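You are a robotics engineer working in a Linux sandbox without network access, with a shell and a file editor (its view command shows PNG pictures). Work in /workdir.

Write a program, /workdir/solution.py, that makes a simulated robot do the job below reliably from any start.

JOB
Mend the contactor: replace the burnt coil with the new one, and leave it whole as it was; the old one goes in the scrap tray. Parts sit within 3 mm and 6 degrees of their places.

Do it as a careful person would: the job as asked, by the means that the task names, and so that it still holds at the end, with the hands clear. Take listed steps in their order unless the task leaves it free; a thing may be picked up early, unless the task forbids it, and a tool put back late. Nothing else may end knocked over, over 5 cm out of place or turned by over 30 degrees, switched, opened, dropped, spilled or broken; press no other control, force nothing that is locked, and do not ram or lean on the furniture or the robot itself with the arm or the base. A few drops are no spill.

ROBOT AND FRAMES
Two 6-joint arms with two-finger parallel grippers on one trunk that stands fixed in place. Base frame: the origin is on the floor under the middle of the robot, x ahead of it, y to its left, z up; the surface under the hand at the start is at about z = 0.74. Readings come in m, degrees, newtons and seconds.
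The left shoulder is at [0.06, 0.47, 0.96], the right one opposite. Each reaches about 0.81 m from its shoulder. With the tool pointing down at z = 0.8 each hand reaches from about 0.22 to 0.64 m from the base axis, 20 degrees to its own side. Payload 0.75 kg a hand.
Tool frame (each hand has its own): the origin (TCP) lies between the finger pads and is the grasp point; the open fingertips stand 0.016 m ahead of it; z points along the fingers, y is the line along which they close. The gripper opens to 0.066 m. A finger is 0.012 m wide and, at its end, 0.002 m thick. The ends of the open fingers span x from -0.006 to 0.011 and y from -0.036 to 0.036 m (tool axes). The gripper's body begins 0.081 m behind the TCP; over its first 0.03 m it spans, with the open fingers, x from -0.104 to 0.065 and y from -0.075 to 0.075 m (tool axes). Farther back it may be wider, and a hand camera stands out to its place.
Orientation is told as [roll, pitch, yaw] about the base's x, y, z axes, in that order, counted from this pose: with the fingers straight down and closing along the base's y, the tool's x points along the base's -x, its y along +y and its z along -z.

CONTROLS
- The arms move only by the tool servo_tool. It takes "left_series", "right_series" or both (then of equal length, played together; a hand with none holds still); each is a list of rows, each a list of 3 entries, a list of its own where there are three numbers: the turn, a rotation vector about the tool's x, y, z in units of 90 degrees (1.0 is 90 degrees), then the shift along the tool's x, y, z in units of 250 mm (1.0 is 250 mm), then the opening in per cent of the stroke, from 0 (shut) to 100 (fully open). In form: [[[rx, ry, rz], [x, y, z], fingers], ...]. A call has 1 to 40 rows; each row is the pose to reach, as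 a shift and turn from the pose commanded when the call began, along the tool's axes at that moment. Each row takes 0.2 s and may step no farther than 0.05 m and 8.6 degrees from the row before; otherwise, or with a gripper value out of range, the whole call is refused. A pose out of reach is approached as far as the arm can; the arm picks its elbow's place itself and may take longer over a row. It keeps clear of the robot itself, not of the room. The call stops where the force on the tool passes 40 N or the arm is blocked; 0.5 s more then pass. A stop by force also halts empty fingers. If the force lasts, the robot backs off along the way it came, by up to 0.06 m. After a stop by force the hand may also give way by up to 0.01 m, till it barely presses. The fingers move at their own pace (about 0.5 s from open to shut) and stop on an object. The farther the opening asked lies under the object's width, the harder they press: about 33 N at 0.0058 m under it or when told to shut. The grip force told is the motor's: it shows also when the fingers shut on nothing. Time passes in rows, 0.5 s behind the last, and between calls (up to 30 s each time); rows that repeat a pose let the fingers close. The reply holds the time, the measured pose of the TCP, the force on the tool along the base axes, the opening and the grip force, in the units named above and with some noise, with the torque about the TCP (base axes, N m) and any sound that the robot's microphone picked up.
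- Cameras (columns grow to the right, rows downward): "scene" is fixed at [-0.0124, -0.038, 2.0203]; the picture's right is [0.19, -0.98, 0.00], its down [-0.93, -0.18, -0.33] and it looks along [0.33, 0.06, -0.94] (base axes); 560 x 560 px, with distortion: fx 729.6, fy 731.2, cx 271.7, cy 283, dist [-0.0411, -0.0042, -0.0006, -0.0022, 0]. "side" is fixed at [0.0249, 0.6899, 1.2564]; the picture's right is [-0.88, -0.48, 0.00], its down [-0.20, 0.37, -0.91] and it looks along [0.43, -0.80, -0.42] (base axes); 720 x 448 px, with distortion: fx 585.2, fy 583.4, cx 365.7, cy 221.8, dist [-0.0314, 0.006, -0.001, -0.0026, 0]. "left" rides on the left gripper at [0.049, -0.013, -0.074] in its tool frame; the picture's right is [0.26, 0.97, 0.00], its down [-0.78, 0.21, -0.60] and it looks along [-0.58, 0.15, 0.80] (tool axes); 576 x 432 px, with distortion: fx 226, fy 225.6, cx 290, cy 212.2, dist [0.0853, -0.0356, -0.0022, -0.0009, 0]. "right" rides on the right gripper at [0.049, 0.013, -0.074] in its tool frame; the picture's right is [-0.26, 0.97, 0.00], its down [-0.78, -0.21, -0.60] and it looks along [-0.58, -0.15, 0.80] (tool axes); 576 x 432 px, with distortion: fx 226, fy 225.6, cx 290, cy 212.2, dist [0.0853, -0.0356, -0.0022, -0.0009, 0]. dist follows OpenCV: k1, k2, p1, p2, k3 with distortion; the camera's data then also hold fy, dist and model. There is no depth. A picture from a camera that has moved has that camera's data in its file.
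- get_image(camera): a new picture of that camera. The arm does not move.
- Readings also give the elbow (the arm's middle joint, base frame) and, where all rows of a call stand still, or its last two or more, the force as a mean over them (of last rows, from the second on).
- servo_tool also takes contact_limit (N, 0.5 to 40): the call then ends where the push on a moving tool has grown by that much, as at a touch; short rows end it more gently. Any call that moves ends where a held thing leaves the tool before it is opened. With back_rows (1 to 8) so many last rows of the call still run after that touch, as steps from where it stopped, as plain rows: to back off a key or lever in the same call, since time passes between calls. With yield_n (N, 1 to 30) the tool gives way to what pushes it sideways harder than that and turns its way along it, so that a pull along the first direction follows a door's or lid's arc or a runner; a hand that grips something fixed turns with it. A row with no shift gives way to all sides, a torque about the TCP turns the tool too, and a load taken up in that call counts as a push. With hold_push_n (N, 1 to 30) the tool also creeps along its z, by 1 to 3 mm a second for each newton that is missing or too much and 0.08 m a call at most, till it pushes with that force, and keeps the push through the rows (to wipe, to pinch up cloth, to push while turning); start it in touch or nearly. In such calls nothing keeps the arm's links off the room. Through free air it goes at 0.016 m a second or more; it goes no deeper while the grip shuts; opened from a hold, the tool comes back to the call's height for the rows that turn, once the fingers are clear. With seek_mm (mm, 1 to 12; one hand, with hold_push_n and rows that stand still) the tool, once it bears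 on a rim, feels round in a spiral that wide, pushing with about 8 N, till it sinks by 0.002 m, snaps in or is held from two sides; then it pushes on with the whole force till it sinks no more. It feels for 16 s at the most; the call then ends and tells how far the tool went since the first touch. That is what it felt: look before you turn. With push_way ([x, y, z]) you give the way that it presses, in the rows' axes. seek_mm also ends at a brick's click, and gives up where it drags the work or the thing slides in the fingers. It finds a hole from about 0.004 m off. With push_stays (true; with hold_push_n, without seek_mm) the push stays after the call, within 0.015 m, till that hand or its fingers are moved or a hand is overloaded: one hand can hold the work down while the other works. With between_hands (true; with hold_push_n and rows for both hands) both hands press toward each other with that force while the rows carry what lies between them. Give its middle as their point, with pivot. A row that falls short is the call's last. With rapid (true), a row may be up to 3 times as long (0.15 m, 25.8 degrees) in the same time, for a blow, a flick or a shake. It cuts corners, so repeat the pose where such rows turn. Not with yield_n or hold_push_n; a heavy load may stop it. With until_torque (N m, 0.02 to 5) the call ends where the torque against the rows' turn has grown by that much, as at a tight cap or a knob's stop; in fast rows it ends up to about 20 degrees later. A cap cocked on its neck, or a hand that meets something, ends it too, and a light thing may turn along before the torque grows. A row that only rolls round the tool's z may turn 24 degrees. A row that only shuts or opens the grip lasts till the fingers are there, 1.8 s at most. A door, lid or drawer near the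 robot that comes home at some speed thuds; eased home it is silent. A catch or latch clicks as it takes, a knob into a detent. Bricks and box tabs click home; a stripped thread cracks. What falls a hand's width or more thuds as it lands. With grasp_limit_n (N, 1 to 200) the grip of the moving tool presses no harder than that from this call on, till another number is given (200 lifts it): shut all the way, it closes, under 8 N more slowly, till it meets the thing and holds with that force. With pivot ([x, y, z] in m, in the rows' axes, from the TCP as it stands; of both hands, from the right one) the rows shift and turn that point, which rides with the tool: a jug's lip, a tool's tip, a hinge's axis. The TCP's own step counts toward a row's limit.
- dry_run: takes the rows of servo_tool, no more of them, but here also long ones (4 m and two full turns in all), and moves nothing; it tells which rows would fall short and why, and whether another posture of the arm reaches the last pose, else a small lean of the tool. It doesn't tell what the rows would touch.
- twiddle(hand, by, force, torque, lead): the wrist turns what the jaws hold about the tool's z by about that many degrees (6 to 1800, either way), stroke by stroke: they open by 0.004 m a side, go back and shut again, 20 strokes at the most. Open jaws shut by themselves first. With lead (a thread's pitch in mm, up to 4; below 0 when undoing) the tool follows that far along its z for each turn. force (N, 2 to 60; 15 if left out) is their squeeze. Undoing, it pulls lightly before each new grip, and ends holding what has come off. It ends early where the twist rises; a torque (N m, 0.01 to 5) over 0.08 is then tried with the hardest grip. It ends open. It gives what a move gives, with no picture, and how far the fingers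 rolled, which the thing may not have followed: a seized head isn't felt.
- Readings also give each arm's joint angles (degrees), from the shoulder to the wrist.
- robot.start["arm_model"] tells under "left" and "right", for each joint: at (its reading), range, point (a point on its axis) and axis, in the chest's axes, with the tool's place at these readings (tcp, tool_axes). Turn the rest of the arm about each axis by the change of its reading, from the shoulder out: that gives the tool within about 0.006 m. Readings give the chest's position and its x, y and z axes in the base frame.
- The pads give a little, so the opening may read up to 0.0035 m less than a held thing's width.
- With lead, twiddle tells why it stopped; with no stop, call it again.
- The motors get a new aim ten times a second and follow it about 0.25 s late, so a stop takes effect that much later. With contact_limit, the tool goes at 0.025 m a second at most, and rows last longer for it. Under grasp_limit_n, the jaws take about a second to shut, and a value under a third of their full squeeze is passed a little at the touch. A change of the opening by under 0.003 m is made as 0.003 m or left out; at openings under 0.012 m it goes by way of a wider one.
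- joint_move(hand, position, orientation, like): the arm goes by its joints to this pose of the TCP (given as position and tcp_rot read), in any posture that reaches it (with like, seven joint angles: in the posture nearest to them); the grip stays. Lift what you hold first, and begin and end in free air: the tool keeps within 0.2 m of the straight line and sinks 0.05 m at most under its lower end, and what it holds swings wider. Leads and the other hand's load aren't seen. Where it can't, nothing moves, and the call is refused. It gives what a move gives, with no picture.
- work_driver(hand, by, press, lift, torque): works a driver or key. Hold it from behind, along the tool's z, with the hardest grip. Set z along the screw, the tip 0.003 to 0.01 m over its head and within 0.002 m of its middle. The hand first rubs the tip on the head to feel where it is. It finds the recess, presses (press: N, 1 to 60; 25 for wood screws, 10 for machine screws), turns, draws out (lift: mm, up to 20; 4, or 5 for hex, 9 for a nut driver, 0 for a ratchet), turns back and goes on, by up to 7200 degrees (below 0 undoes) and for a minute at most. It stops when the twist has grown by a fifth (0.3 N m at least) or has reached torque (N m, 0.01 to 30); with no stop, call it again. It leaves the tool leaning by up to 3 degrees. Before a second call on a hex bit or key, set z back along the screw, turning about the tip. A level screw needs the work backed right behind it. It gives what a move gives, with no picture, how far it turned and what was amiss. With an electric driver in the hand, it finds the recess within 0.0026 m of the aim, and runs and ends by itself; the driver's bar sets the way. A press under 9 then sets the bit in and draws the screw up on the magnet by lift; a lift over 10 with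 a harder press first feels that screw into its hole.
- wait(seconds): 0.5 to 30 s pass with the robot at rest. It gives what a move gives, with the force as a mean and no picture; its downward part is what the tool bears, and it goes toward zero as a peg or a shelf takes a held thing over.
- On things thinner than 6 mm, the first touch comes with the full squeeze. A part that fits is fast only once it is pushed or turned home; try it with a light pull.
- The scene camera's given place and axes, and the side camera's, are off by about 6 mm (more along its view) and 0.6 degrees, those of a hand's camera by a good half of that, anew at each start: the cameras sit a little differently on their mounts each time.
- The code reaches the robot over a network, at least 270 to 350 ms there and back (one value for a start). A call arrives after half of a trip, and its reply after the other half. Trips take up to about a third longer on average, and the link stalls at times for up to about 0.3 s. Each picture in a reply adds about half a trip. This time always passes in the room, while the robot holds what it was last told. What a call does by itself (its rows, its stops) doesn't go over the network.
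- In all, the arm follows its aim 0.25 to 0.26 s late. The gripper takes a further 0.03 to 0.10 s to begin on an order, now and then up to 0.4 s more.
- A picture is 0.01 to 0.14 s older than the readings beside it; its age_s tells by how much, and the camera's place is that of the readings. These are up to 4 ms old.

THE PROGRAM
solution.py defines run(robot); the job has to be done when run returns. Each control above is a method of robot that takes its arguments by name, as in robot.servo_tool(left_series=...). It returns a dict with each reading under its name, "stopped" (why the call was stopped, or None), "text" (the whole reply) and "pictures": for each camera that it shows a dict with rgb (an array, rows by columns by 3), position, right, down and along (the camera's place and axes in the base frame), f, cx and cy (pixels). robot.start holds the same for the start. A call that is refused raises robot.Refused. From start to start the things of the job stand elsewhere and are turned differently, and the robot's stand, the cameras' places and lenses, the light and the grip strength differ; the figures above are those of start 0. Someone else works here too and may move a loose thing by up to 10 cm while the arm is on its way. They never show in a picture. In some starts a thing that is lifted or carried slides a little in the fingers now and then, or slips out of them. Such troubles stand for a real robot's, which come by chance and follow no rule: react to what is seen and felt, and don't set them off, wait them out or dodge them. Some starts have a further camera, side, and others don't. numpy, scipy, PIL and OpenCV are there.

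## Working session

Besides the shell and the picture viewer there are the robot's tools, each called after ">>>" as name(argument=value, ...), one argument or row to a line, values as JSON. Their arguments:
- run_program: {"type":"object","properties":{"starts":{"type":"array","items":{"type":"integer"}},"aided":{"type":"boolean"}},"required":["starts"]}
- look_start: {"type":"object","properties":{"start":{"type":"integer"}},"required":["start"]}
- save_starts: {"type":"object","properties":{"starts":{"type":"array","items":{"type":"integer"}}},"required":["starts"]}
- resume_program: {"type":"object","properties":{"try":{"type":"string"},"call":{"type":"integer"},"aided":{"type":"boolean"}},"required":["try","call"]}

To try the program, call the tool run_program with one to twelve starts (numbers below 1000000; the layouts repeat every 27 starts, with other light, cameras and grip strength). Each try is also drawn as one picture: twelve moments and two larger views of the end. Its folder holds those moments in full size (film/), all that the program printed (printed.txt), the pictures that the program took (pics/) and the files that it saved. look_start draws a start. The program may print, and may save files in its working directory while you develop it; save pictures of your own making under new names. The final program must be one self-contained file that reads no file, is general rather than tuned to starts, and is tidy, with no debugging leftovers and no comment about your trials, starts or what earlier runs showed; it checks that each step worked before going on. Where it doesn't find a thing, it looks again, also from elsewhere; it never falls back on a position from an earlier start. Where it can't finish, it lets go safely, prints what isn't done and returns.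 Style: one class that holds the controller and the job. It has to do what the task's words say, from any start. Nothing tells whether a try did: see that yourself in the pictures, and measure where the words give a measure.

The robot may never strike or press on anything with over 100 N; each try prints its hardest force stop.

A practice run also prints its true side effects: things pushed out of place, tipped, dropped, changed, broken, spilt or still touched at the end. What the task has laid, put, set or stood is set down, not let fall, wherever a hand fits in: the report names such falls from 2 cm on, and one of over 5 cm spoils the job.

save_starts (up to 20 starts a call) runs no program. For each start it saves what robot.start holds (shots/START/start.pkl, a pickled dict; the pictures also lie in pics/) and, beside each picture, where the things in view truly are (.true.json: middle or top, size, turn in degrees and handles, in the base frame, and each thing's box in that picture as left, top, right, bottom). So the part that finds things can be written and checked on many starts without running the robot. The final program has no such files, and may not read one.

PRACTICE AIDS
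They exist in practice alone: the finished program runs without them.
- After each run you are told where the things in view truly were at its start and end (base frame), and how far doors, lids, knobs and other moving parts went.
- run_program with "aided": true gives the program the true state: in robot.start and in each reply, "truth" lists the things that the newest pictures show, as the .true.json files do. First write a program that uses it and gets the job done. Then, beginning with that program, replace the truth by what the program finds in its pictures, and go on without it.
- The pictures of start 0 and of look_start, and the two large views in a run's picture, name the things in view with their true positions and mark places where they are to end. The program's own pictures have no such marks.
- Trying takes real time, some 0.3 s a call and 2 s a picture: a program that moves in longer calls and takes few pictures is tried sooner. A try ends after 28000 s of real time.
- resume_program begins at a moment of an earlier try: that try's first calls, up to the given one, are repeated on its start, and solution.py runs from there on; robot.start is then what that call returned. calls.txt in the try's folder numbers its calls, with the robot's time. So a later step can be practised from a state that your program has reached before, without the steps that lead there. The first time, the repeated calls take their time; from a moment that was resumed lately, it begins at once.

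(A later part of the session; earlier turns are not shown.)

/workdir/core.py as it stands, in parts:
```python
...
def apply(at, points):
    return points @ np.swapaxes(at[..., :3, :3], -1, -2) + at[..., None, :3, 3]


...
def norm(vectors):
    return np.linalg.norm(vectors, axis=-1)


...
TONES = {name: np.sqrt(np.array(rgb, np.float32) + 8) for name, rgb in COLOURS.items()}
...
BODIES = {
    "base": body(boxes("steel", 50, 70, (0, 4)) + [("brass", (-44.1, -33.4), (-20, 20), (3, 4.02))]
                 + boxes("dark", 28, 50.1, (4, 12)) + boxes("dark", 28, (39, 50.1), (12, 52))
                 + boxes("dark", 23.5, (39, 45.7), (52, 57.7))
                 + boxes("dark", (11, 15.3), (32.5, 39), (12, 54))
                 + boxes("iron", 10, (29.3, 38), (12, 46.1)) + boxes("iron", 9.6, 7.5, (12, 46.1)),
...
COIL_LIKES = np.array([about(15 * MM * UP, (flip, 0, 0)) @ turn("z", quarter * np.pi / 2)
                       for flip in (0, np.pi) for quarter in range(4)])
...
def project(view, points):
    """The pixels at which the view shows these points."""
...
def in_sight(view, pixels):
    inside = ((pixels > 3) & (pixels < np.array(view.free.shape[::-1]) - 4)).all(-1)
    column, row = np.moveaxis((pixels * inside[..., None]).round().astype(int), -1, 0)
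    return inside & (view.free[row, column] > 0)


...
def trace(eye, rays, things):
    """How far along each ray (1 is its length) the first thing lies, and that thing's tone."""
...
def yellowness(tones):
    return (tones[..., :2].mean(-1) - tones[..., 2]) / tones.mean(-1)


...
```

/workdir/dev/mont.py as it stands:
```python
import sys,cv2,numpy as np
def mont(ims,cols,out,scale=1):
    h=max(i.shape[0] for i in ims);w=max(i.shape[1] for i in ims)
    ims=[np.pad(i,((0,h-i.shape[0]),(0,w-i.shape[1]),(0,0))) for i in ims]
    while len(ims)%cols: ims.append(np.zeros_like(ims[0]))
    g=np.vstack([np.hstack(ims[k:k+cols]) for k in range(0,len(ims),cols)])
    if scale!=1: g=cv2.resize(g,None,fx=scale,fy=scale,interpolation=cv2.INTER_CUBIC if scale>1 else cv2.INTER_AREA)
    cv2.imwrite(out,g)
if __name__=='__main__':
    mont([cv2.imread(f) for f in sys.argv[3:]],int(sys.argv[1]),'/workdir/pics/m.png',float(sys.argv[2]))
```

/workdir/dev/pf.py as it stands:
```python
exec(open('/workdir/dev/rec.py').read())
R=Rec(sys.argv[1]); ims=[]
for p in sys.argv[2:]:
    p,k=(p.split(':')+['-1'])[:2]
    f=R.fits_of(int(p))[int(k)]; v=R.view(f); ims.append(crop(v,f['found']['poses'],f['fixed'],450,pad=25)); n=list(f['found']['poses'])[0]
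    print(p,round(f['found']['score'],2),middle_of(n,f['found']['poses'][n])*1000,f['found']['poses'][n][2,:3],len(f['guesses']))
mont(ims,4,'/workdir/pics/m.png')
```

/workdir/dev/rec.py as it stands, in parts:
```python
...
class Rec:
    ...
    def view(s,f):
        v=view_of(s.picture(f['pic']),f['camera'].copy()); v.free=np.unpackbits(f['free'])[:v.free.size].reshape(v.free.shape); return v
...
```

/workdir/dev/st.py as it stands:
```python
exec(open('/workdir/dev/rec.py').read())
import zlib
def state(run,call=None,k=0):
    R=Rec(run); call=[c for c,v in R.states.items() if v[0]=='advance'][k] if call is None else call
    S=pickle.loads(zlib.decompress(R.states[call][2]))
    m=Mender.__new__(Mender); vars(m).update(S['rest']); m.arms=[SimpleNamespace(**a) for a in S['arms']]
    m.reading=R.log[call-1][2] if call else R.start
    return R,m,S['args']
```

View /workdir/pics/m.png

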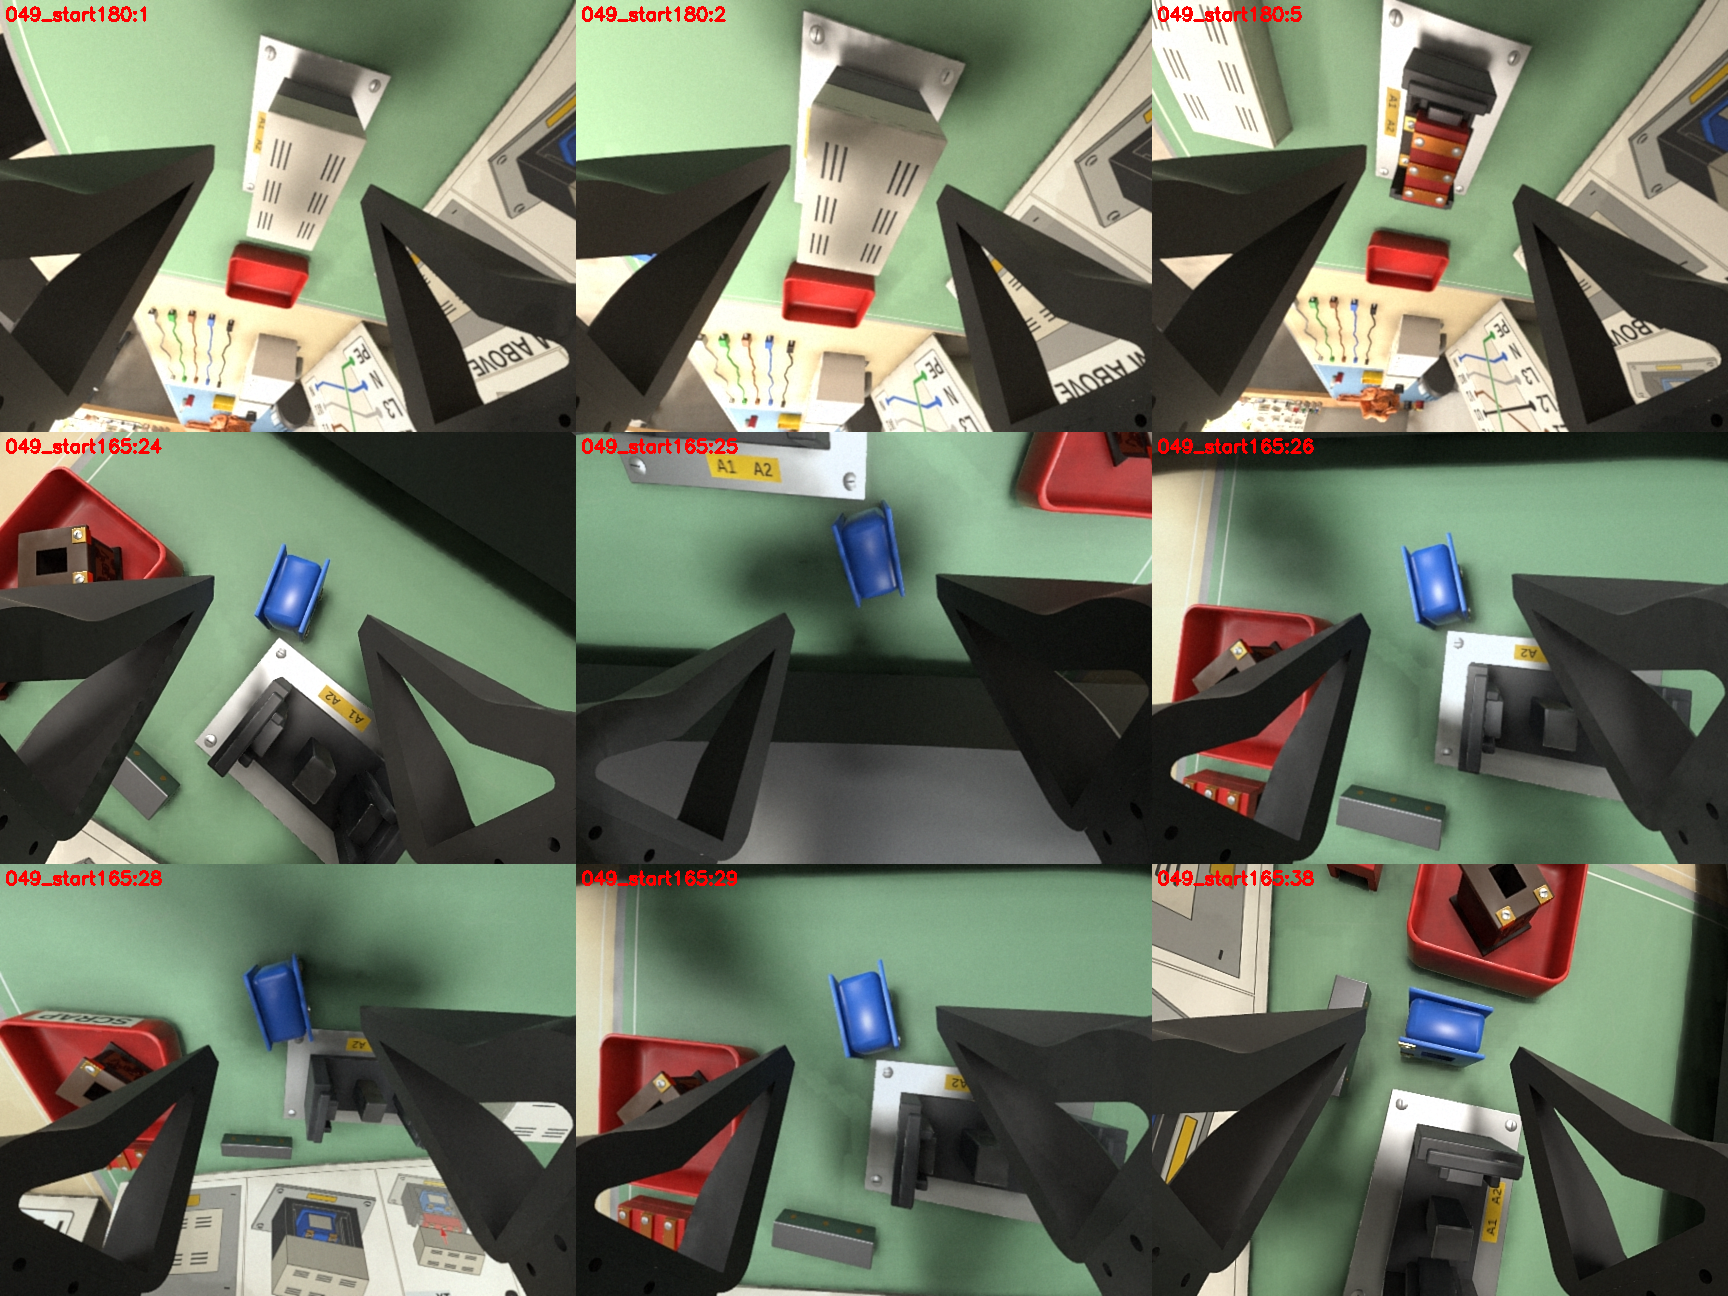

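View /workdir/pics/m1.png

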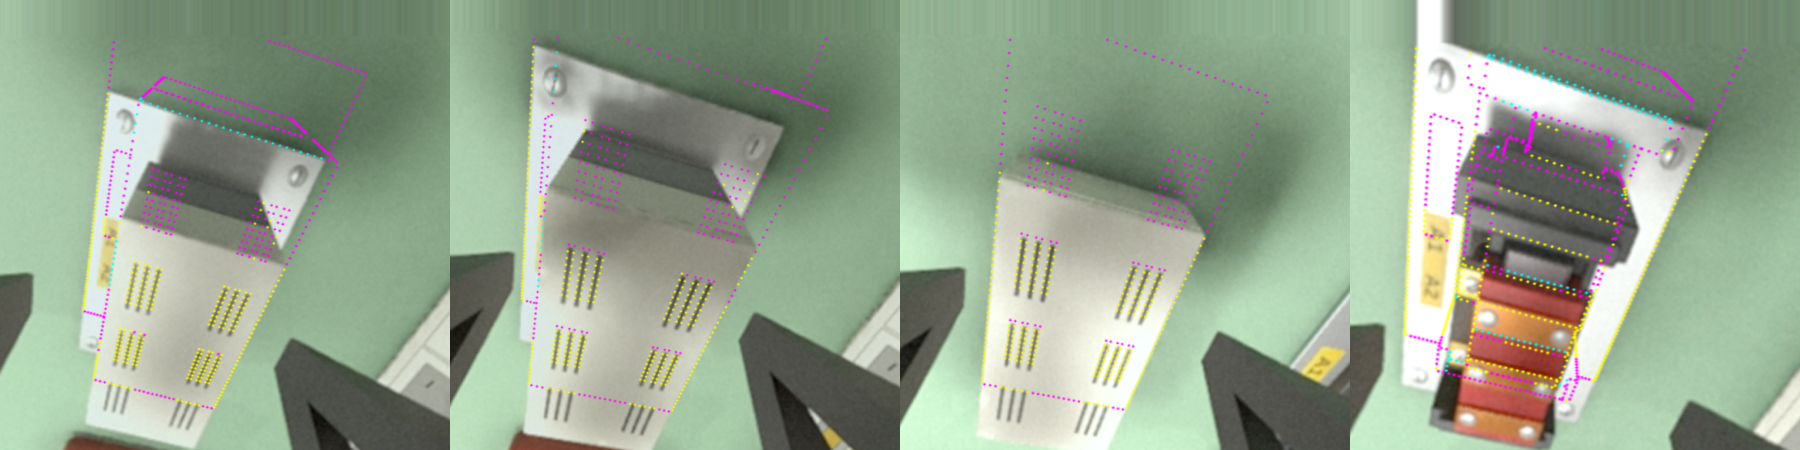

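```bash
cd /workdir; cat > dev/w7.py <<'E'
exec(open('/workdir/dev/rec.py').read())
import os, collections
out=collections.defaultdict(list); first=[]
for d in sorted(glob.glob('runs/03[0-9]_*')+glob.glob('runs/04[01279]_*')):
    if not os.path.exists(d+'/record.pkl'): continue
    R=Rec(d.split('/')[1]); seen=set()
    for f in R.fits:
        g=f['guesses'][0]
        if not f['found'] or f['pic']<1: continue
        side=R.log[R.calls[f['pic']]][1]['camera']
        if side=='scene': continue
        w=[c for c in R.log[:R.calls[f['pic']]] if c[0]!='get_image']
        if not w: continue
        w=w[-1][2][side+'_grip_width']
        if 'base' in g and f['tries']==24:
            out['base',w>.06,len(g)].append((f['found']['score'],d[5:],f['pic']))
            if side not in seen and 'cover' in g: first.append(np.r_[(f['found']['poses']['base']-g['base'])[:3,3]*1000,f['found']['score']])
        elif f['tries']==30: out[list(g)[0],abs(list(g.values())[0][2,2])>.9,0].append((f['found']['score'],d[5:],f['pic']))
        seen.add(side)
for k,v in sorted(out.items()):
    s=np.array([x[0] for x in v]); print(k,len(v),np.percentile(s,[0,1,5,25,50,100]),[f'{x[1][9:]}:{x[2]}={x[0]:.2f}' for x in sorted(v) if x[0]>.45][:6])
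first=np.array(first); print(len(first),first.mean(0),first.std(0),np.abs(first).max(0),np.sort(first[:,3])[:8])
E
time python3 dev/w7.py
cat > dev/w8.py <<'E'
exec(open('/workdir/dev/rec.py').read())
R=Rec(sys.argv[1])
for f in R.fits:
    if f['tries']==30 and 'new coil' in f['guesses'][0] and f['found']:
        v=R.view(f); at=f['found']['poses']['new coil']; eye=v.camera[:3,3]; name='new coil'; o=[]
        for like in at@COIL_LIKES:
            marks = apply(like, BODIES[name].marks); pixels = project(v, marks)
            seen = in_sight(v, pixels) & (trace(eye, marks - eye, {**f['fixed'], name:like})[0] > 0.997)
            column, row = pixels[seen].round().astype(int).T
            limit = (yellowness(TONES["brass"]) + yellowness(BODIES[name].tones[0, 0])) / 2
            y=yellowness(v.tone[row, column]); c=(eye-marks.mean(0))@like[:3,2]/norm(eye-marks.mean(0))
            o.append(f'{like[2,:2].round().astype(int)}{(y>limit).sum():2d}/{len(y):2d} c{c:.2f}' if len(y) else '-')
        print(f['pic'],round(f['found']['score'],2),f['guesses'][0][name][2,:3].round(),at[2,:3].round(),*o)
E
python3 dev/w8.py 049_start165
```

```text
('armature', np.False_, 0) 12 [0.13 0.14 0.21 0.64 0.73 0.92] ['96:35=0.63', '96:40=0.64', '96:36=0.70', '96:38=0.72', '168:34=0.73', '168:32=0.74']
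('armature', np.True_, 0) 355 [0.05 0.41 0.54 0.66 0.73 0.99] ['160:46=0.45', '160:65=0.48', '90:12=0.49', '90:33=0.50', '160:72=0.50', '160:45=0.51']
('base', False, 1) 274 [0.6  0.62 0.72 0.79 0.82 0.92] ['97:22=0.60', '97:20=0.61', '151:22=0.62', '130:27=0.63', '151:21=0.63', '97:21=0.64']
('base', False, 2) 276 [0.72 0.75 0.78 0.81 0.83 0.95] ['105:35=0.72', '146:40=0.73', '107:32=0.74', '107:31=0.76', '110:27=0.76', '172:28=0.77']
('base', False, 3) 263 [0.67 0.7  0.73 0.76 0.79 0.97] ['107:42=0.67', '113:38=0.68', '84:43=0.69', '107:43=0.70', '164:38=0.70', '184:33=0.70']
('base', False, 4) 287 [0.64 0.68 0.72 0.77 0.8  0.95] ['92:48=0.64', '113:44=0.66', '159:52=0.67', '121:195=0.68', '175:47=0.68', '182:52=0.68']
('base', True, 1) 215 [0.29 0.57 0.6  0.75 0.83 0.92] ['174:39=0.56', '174:22=0.57', '174:56=0.58', '157:21=0.58', '174:73=0.58', '157:38=0.58']
('base', True, 2) 332 [0.62 0.65 0.7  0.75 0.78 0.97] ['107:14=0.62', '107:13=0.64', '170:13=0.65', '97:14=0.65', '97:13=0.65', '110:14=0.65']
('base', True, 3) 342 [0.65 0.67 0.7  0.74 0.78 0.93] ['107:10=0.65', '136:9=0.66', '136:10=0.66', '107:10=0.67', '145:10=0.67', '185:39=0.67']
('base', True, 4) 371 [0.29 0.3  0.35 0.74 0.8  0.91] ['165:8=0.45', '90:6=0.66', '120:30=0.66', '163:6=0.66', '82:6=0.67', '120:8=0.67']
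('base', True, 5) 221 [0.45 0.58 0.88 0.92 0.94 1.  ] ['180:1=0.45', '118:1=0.52', '180:2=0.53', '153:1=0.77', '151:1=0.79', '137:2=0.88']
('burnt coil', np.False_, 0) 5 [0.23 0.24 0.28 0.49 0.67 0.78] ['121:102=0.49', '99:30=0.67', '99:29=0.70', '99:28=0.78']
('burnt coil', np.True_, 0) 279 [0.04 0.09 0.69 0.78 0.83 0.93] ['110:16=0.64', '169:16=0.64', '85:20=0.66', '107:16=0.67', '185:17=0.67', '176:18=0.67']
('carrier', np.False_, 0) 25 [0.36 0.36 0.39 0.43 0.51 0.79] ['154:107=0.47', '154:128=0.49', '154:80=0.51', '154:118=0.51', '154:117=0.54', '154:35=0.55']
('carrier', np.True_, 0) 328 [0.   0.   0.71 0.8  0.84 0.98] ['155:47=0.69', '82:40=0.69', '163:38=0.70', '132:38=0.71', '163:37=0.71', '113:36=0.71']
('cover', np.False_, 0) 27 [0.66 0.68 0.78 0.95 0.95 0.98] ['120:33=0.66', '120:34=0.76', '89:53=0.82', '89:52=0.83', '120:4=0.94', '120:3=0.95']
('cover', np.True_, 0) 326 [0.55 0.92 0.94 0.96 0.98 1.  ] ['180:4=0.55', '89:56=0.85', '110:38=0.91', '160:6=0.92', '136:46=0.92', '95:40=0.92']
('new coil', np.False_, 0) 16 [0.56 0.57 0.58 0.63 0.66 0.73] ['165:38=0.56', '165:34=0.59', '165:35=0.59', '165:47=0.60', '165:29=0.64', '165:24=0.64']
('new coil', np.True_, 0) 352 [0.   0.09 0.77 0.82 0.86 0.99] ['137:25=0.70', '163:25=0.71', '82:26=0.73', '82:25=0.75', '170:20=0.75', '92:24=0.76']
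('tray', np.True_, 0) 103 [0.49 0.49 0.54 0.63 0.7  0.81] ['122:15=0.49', '173:19=0.49', '139:19=0.53', '110:15=0.53', '148:15=0.53', '144:19=0.54']
107 [ 1.58  0.24 -2.28  0.93] [8.21 8.73 2.65 0.07] [22.05 23.97 10.18  1.  ] [0.45 0.52 0.77 0.79 0.88 0.88 0.88 0.88]
17 0.85 [0. 0. 1.] [-0.  0.  1.] [0 0]32/32 c0.95 [0 0] 4/32 c0.97 [0 0] 0/32 c0.91 [0 0] 4/32 c0.89 - - - -
18 0.83 [-0.  0.  1.] [ 0. -0.  1.] [0 0]32/32 c0.91 [0 0] 4/32 c0.96 [0 0] 0/32 c0.87 [0 0] 7/32 c0.84 - - - -
24 0.64 [-1.  0.  0.] [ 0.  1. -0.] [0 1] 8/32 c0.00 [1 0]15/32 c0.00 [ 0 -1]31/32 c0.00 [-1  0]16/32 c0.01 - - - -
25 0.68 [-0. -1. -0.] [-1.  0. -0.] - - - - - - - -
26 0.65 [-1.  0. -0.] [-1. -0. -0.] - - - - - - - -
27 0.73 [-1.  0. -0.] [-0.  1. -0.] - - - - - - - -
28 0.71 [ 0.  1. -0.] [1. 0. 0.] [1 0]24/32 c0.01 [ 0 -1]13/32 c0.01 [-1  0] 2/32 c0.01 [0 1]15/32 c0.01 - - - -
29 0.64 [ 1. -0. -0.] [ 1. -0. -0.] - - - - - - - -
30 0.72 [ 1. -0. -0.] [-0. -1. -0.] - - - - - - - -
31 0.72 [-0. -1. -0.] [-1. -0. -0.] - - - - - - - -
32 0.71 [-1.  0. -0.] [ 0.  1. -0.] - - - - - - - -
33 0.68 [ 0.  1. -0.] [1. 0. 0.] [1 0]24/32 c0.01 [ 0 -1] 9/32 c0.02 [-1  0] 0/32 c0.02 [0 1]17/32 c0.01 - - - -
34 0.59 [ 1. -0. -0.] [ 1. -0. -0.] - - - - - - - -
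35 0.59 [ 1. -0. -0.] [ 1. -0.  0.] - - - - - - - -
37 0.7 [0. 1. 0.] [-0.  1. -0.] - - - - - - - -
38 0.56 [-0.  1. -0.] [0. 1. 0.] [0 1]32/32 c0.18 [1 0]32/32 c0.16 [ 0 -1]14/32 c0.18 [-1  0] 7/32 c0.21 - - - -
39 0.65 [0. 1. 0.] [-0.  1. -0.] [0 1]32/32 c0.01 [1 0]22/32 c0.01 [ 0 -1]24/32 c0.01 [-1  0]23/32 c0.01 - - - -
47 0.6 [ 0. -1.  0.] [-0. -1. -0.] [ 0 -1] 0/32 c0.08 [-1  0] 8/32 c0.09 [0 1]30/32 c0.08 [1 0] 6/32 c0.07 - - - -
real	0m2.826s
user	0m2.367s
sys	0m0.516s
```

```bash
cd /workdir; sed -n '/^t=416/,/^Trouble/p' runs/049_start165/log.txt | cut -c1-210; grep -h 'via=seat' runs/0[2-4]*/log.txt | sed 's/.* to .*lean \(-\?[0-9]*\) .*/\1/' | sort -n | uniq -c | tr '\n' ';'; python3 dev/pf.py 049_start165 38 39 47 35
```

```text
t=416 call 212 p38 PLAN new coil->seat left via=seat up=[-0.  1. -0.]>[0. 0. 1.] from [ 360.72 -107.64  775.18] lean -40 span 0.541 roll -119 to [332.07   8.07 777.49] lean 50 span 0.415 roll 128
     mv t=424 travel n=25 z=241.0 e=[-2.12 -1.08  1.03] want=[ -65.24  -42.49    6.98   76.53   29.23 -127.68] miss=[-0.17 -0.74  0.52 -0.08 -0.21  0.38] F=[13.0, 0.8, 0.3]
     mv t=431 travel n=27 z=88.3 e=[-0.07  1.75  0.11] want=[ -53.17   61.83  -49.78  -42.84  -41.3  -112.44] miss=[ 0.05 -0.23  0.25  0.53  0.17 -0.46] F=[-7.0, 10.8, 5.1]
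   mount left 0.93 [ 47.12 -12.31 -71.67]
   fit p38 ['new coil'] s=0.56 n=225 u=1.2 d=[-3.96  3.15 -3.2 ] r=[2.55 0.56 0.8 ]
     mv t=434 glide n=3 z=69.6 e=[1.12 1.09 0.27] want=[-1.91  5.82 -8.32  6.95  1.85 -9.  ] miss=[ 0.12 -0.15  0.25 -0.04 -0.13 -0.  ] F=[-11.7, 18.6, 4.5]
   mount left 0.93 [ 47.12 -12.31 -71.67]
   fit p39 ['new coil'] s=0.65 n=232 u=0.8 d=[-0.65  2.    0.36] r=[-0.74 -0.07  0.02]
     mv t=438 nudge n=1 z=66.0 e=[ 0.92 -0.61  1.38] want=[ 0.    0.35  0.    0.25  0.8  -0.25] miss=[-0.01 -0.1   0.02  0.05 -0.3   0.15] F=[-7.1, 11.5, 4.1]
     mv t=438 nudge n=1 z=60.1 e=[-0.43  0.71 -0.37] want=[ 0.    0.53  0.   -0.47  0.    0.39] miss=[-0.   -0.03  0.02  0.28  0.23 -0.09] F=[-6.4, 9.0, 5.0]
     mv t=440 nudge n=1 z=57.2 e=[-0.23 -1.51  3.63] want=[ 0.    0.78  0.   -1.14 -1.04  1.11] miss=[-0.05 -0.24 -0.13 -0.17  0.11  0.29] F=[-6.0, 8.9, 15.6]
  t=440 descend touch=True e=[-0.63 -2.26 20.5 ] F=[-6.0, 8.9, 15.6]
Trouble: the new coil does not let the fingers down beside it.
     17 -25;     18 -20;      1 -15;      5 -10;     19 -5;    149 -0;      6 0;     69 5;    181 10;     71 15;    112 20;     16 25;     22 30;      1 50;      1 55;38 0.56 [ 356.84 -113.97  759.8 ] [0.01 1.   0.04] 2
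39 0.65 [ 356.87 -114.98  763.36] [-0.    1.   -0.01] 2
47 0.6 [ 361.73 -118.29  757.75] [-0.01 -1.   -0.01] 2
35 0.59 [254.56 -80.75 763.09] [ 1.   -0.    0.01] 2
```

View /workdir/pics/m.png

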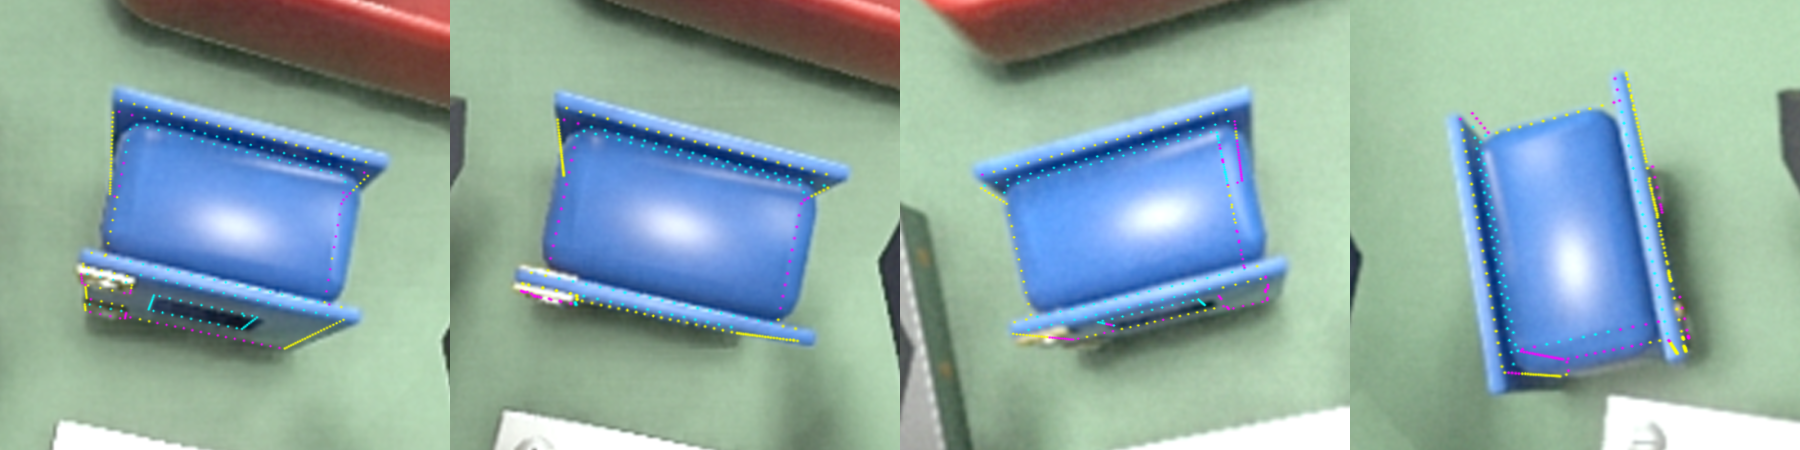

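```bash
cd /workdir; cat > dev/w9.py <<'E'
exec(open('/workdir/dev/st.py').read())
import os
X=[]
for d in sorted(glob.glob('runs/03[0-9]_*')+glob.glob('runs/04[01279]_*')):
    if not os.path.exists(d+'/record.pkl'): continue
    R=Rec(d.split('/')[1]); o={}
    for c,(w,n,b) in R.states.items():
        S=pickle.loads(zlib.decompress(b))
        for a in S['arms']:
            if a['fixed_at'] is not None and a['side'] not in o: o[a['side']]=a['offset']*1000
    if len(o)==2: X.append(np.r_[o['left'],o['right']])
X=np.array(X); print(len(X),X.mean(0),X.std(0),[round(np.corrcoef(X[:,i],X[:,i+3])[0,1],2) for i in range(3)],(X[:,:3]-X[:,3:]).std(0),np.abs(X).max(0),np.abs(X[:,:3]-X[:,3:]).max(0))
E
python3 dev/w9.py
```

```text
83 [-1.15  1.11  1.53 -1.72 -2.01  1.12] [6.24 7.44 1.58 6.73 7.36 1.86] [np.float64(0.73), np.float64(0.52), np.float64(-0.08)] [4.77 7.24 2.54] [18.68 17.79  5.89 20.38 17.92  5.61] [16.22 20.29  6.64]
```

```bash
cd /workdir; ls; wc -l src/*.py; cat src/a_geometry.py
```

```text
__pycache__
core.py
dev
pics
runs
shots
solution.py
src
src_v009
src_v012
src_v016
src_v017
src_v020
src_v022
src_v023
src_v028
src_v033
src_v036
src_v042
src_v049
start0
  180 src/a_geometry.py
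  297 src/b_vision.py
  224 src/c_hand.py
  854 src/d_job.py
 1555 total
"""Mend a contactor: open it, swap its burnt coil for the new one and close it again.

Every thing is known as a set of coloured boxes. The scene camera finds the things, and the hand
cameras fit their edges to a fraction of a millimetre for each grasp and each insertion.
Lengths are in metres and angles in radians, except in the tables of shapes (millimetres).
"""
from contextlib import suppress
from operator import itemgetter
from types import SimpleNamespace

import cv2
import numpy as np
from scipy.spatial.transform import Rotation

MM, DEG = 0.001, np.pi / 180
TABLE = 0.74
UP = np.array([0.0, 0.0, 1.0])


# ---------------------------------------------------------------- poses (4 x 4, or stacks of them)

def pose(rotvec=(0, 0, 0), position=(0, 0, 0)):
    rotvec, position = np.broadcast_arrays(np.array(rotvec, float), np.array(position, float))
    out = np.zeros(rotvec.shape[:-1] + (4, 4))
    turns = Rotation.from_rotvec(rotvec.reshape(-1, 3).copy()).as_matrix()
    out[..., :3, :3] = turns.reshape(rotvec.shape + (3,))
    out[..., :3, 3], out[..., 3, 3] = position, 1
    return out


def turn(axis, angle):
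    return pose(np.multiply.outer(angle, np.eye(3)["xyz".index(axis)]))


def shift(position):
    return pose(position=position)


def raised(at, height, way=UP):
    return shift(np.multiply.outer(height, way)) @ at


def about(point, rotvec):
    """A turn about an axis through the point."""
    return pose(rotvec, point) @ shift(-np.asarray(point))


def inverse(at):
    return np.linalg.inv(at)


def apply(at, points):
    return points @ np.swapaxes(at[..., :3, :3], -1, -2) + at[..., None, :3, 3]


def rotvec_of(at):
    return Rotation.from_matrix(at[..., :3, :3]).as_rotvec()


def angle_between(a, b):
    return np.linalg.norm(rotvec_of(inverse(a) @ b), axis=-1)


def norm(vectors):
    return np.linalg.norm(vectors, axis=-1)


# ---------------------------------------------------------------- the things

COLOURS = dict(mat=(135, 175, 135), shade=(62, 90, 62), steel=(205, 200, 200), pale=(190, 182, 168),
               dark=(62, 60, 60), iron=(105, 102, 100), red=(175, 48, 38), copper=(150, 92, 40),
               brass=(210, 168, 72), brown=(84, 58, 42), blue=(58, 105, 185), beige=(235, 212, 170),
               pink=(250, 135, 120), azure=(135, 165, 235))
TONES = {name: np.sqrt(np.array(rgb, np.float32) + 8) for name, rgb in COLOURS.items()}


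def boxes(colour, x, y, z):
    """Boxes mirrored about x = 0 and y = 0; a span is a half width, or (inner, outer)."""
    def spans(span):
        return [(-span, span)] if np.isscalar(span) else [span, (-span[1], -span[0])]
    return [(colour, sx, sy, z) for sx in spans(x) for sy in spans(y)]


def body(parts, colours, symmetry, pinch=0.0, seat=0.0, rim=0.0, crisp=None):
    """A thing made of boxes, with points along its edges and marks on top of its brass parts.

    A box of two colours is shiny: its level faces show the first, and its flanks mirror the second.
    colours are those by which it is spotted, symmetry the number of its like turns about z, pinch
    the height of the fingertips on it, seat the height of its foot in the contactor and rim the
    height at which its foot would land if it missed its guides. Of a rounded thing, crisp picks
    the points at which an edge shows.
    """
    spans = np.array([part[1:] for part in parts], float)
    low, high, coats = spans[..., 0], spans[..., 1], [part[0] for part in parts]
    paint = np.array([-1] + [coats.index(coat) for coat in coats])

    def paint_at(points):
        inside = ((points[:, None] > low) & (points[:, None] < high)).all(2)
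        return paint[(inside * np.arange(1, len(parts) + 1)).max(1)]

    points, ways = [], []
    for span in spans:
        for axis in np.flatnonzero(span[:, 1] - span[:, 0] >= 3):
            count = int((span[axis, 1] - span[axis, 0]) / 2)
            way, u, v = np.roll(np.eye(3), -axis, 0)
            along = np.outer(np.linspace(*span[axis], 2 * count + 1)[1::2], way)
            for corner in [u * i + v * j for i in u @ span for j in v @ span]:
                a, b, c, d = (paint_at(along + corner + 0.06 * (i * u + j * v))
                              for i in (-1, 1) for j in (-1, 1))
                flat = (a == b) & (c == d) | (a == c) & (b == d)
                edge = ~flat & (np.min([a, b, c, d], 0) < 0) & (crisp(along + corner) if crisp else True)
                points.append((along + corner)[edge])
                ways.append(np.tile(way, (edge.sum(), 1)))
    points, first = np.unique(np.vstack(points).round(1), axis=0, return_index=True)
    half = np.array([high[:, 0].max(), high[:, 1].max(), high[:, 2].max() / 2]).round() * MM
    top = np.mgrid[0.15:0.85:4j, 0.15:0.85:4j, 1:2].reshape(3, -1, 1).T
    marks = (low[:, None] + top * (high - low)[:, None])[[coat == "brass" for coat in coats]]
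    tones = np.array([[TONES[coat.split("/")[face]] for face in (0, -1)] for coat in coats])
    return SimpleNamespace(low=low * MM, high=high * MM, half=half, middle=half[2] * UP,
                           points=points * MM, ways=np.vstack(ways)[first], marks=marks.reshape(-1, 3) * MM,
                           tones=tones, colours=colours, symmetry=symmetry,
                           pinch=pinch * MM, seat=seat * MM, rim=rim * MM)


def coil(*colours):
    """A coil; its terminals lie toward -x, as does the contactor's label."""
    colour = colours[0]
    bobbin = [box for x, y, z in ((24, 23, (0.3, 2.3)), (20.6, 19.5, (2.3, 28)), (24, 23, (28, 30)))
              for box in boxes(colour, (10.5, x), y, z) + boxes(colour, 10.5, (8.5, y), z)]
    terminals = [("brass", (-24.2, -15.1), y, (30, 31.2)) for y in ((-20, -10.2), (10.2, 20))]
    return body(bobbin + terminals, colours, 1, pinch=12, seat=12, rim=46)


BODIES = {
    "base": body(boxes("steel", 50, 70, (0, 4)) + [("brass", (-44.1, -33.4), (-20, 20), (3, 4.02))]
                 + boxes("dark", 28, 50.1, (4, 12)) + boxes("dark", 28, (39, 50.1), (12, 52))
                 + boxes("dark", 23.5, (39, 45.7), (52, 57.7))
                 + boxes("dark", (11, 15.3), (32.5, 39), (12, 54))
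                 + boxes("iron", 10, (29.3, 38), (12, 46.1)) + boxes("iron", 9.6, 7.5, (12, 46.1)),
                 ("steel", "pale"), 1),
    "cover": body(boxes("pale", 28, 50, (30, 33)) + boxes("pale", (24.5, 28), 50, (0, 30))
                  + boxes("pale", 24.5, (46.5, 50), (0, 30))
                  + [box for x in (12.1, 16.2, 20.2) for y in (9, (19, 37))
                     for box in boxes("dark", (x - 0.8, x + 0.8), y, (32, 33.02))],
                  ("steel", "pale"), 2, pinch=12, seat=52, rim=58),
    "carrier": body(boxes("red", 16, 31.3, (9, 17.5)) + boxes("red", (10.8, 16), 31.3, (0, 9))
                    + [box for y in (5, (16, 25.6)) for box in boxes("copper/red", 16, y, (17.5, 20.5))],
                    ("red", "copper", "pink", "brown"), 2, pinch=6, seat=53, rim=62),
    "armature": body(boxes("iron/shade", 9.9, 37.9, (0.3, 15.7))
                     + [box for y in (1.8, (24.4, 28)) for box in boxes("copper", 9.92, y, (6.2, 9.8))],
                     ("iron", "dark", "steel", "pale"), 2, pinch=6, seat=46.1, rim=58),
    "burnt coil": coil("brown", "dark"),
    "new coil": coil("blue", "azure"),
    "tray": body(boxes("red", 48, 48, (0, 4)) + boxes("red", (49.9, 50), 50, (4, 30))
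                 + boxes("red", 50, (49.9, 50), (4, 30))
                 + boxes("red", (50, 54), 54, (29.9, 30)) + boxes("red", 50, (50, 54), (29.9, 30)),
                 ("red", "pink"), 4,
                 crisp=lambda p: (np.abs(p[:, :2]).min(1) < 44) & (np.abs(p[:, 2] - 15) > 14)),
}
TRAY_FLOOR = 4 * MM
# The turns and flips that leave a coil's outline much the same.
COIL_LIKES = np.array([about(15 * MM * UP, (flip, 0, 0)) @ turn("z", quarter * np.pi / 2)
                       for flip in (0, np.pi) for quarter in range(4)])


def corners(low, high):
    """The eight corners of each box."""
    picks = np.array([[i, j, k] for i in (0, 1) for j in (0, 1) for k in (0, 1)], bool)
    return np.where(picks, high[..., None, :], low[..., None, :])


def hull_of(name):
    """The corners of the box round a thing, those at its foot coming at the even places."""
    return corners(BODIES[name].middle - BODIES[name].half, BODIES[name].middle + BODIES[name].half)


def middle_of(name, at):
    return apply(at, BODIES[name].middle[None])[..., 0, :]
```

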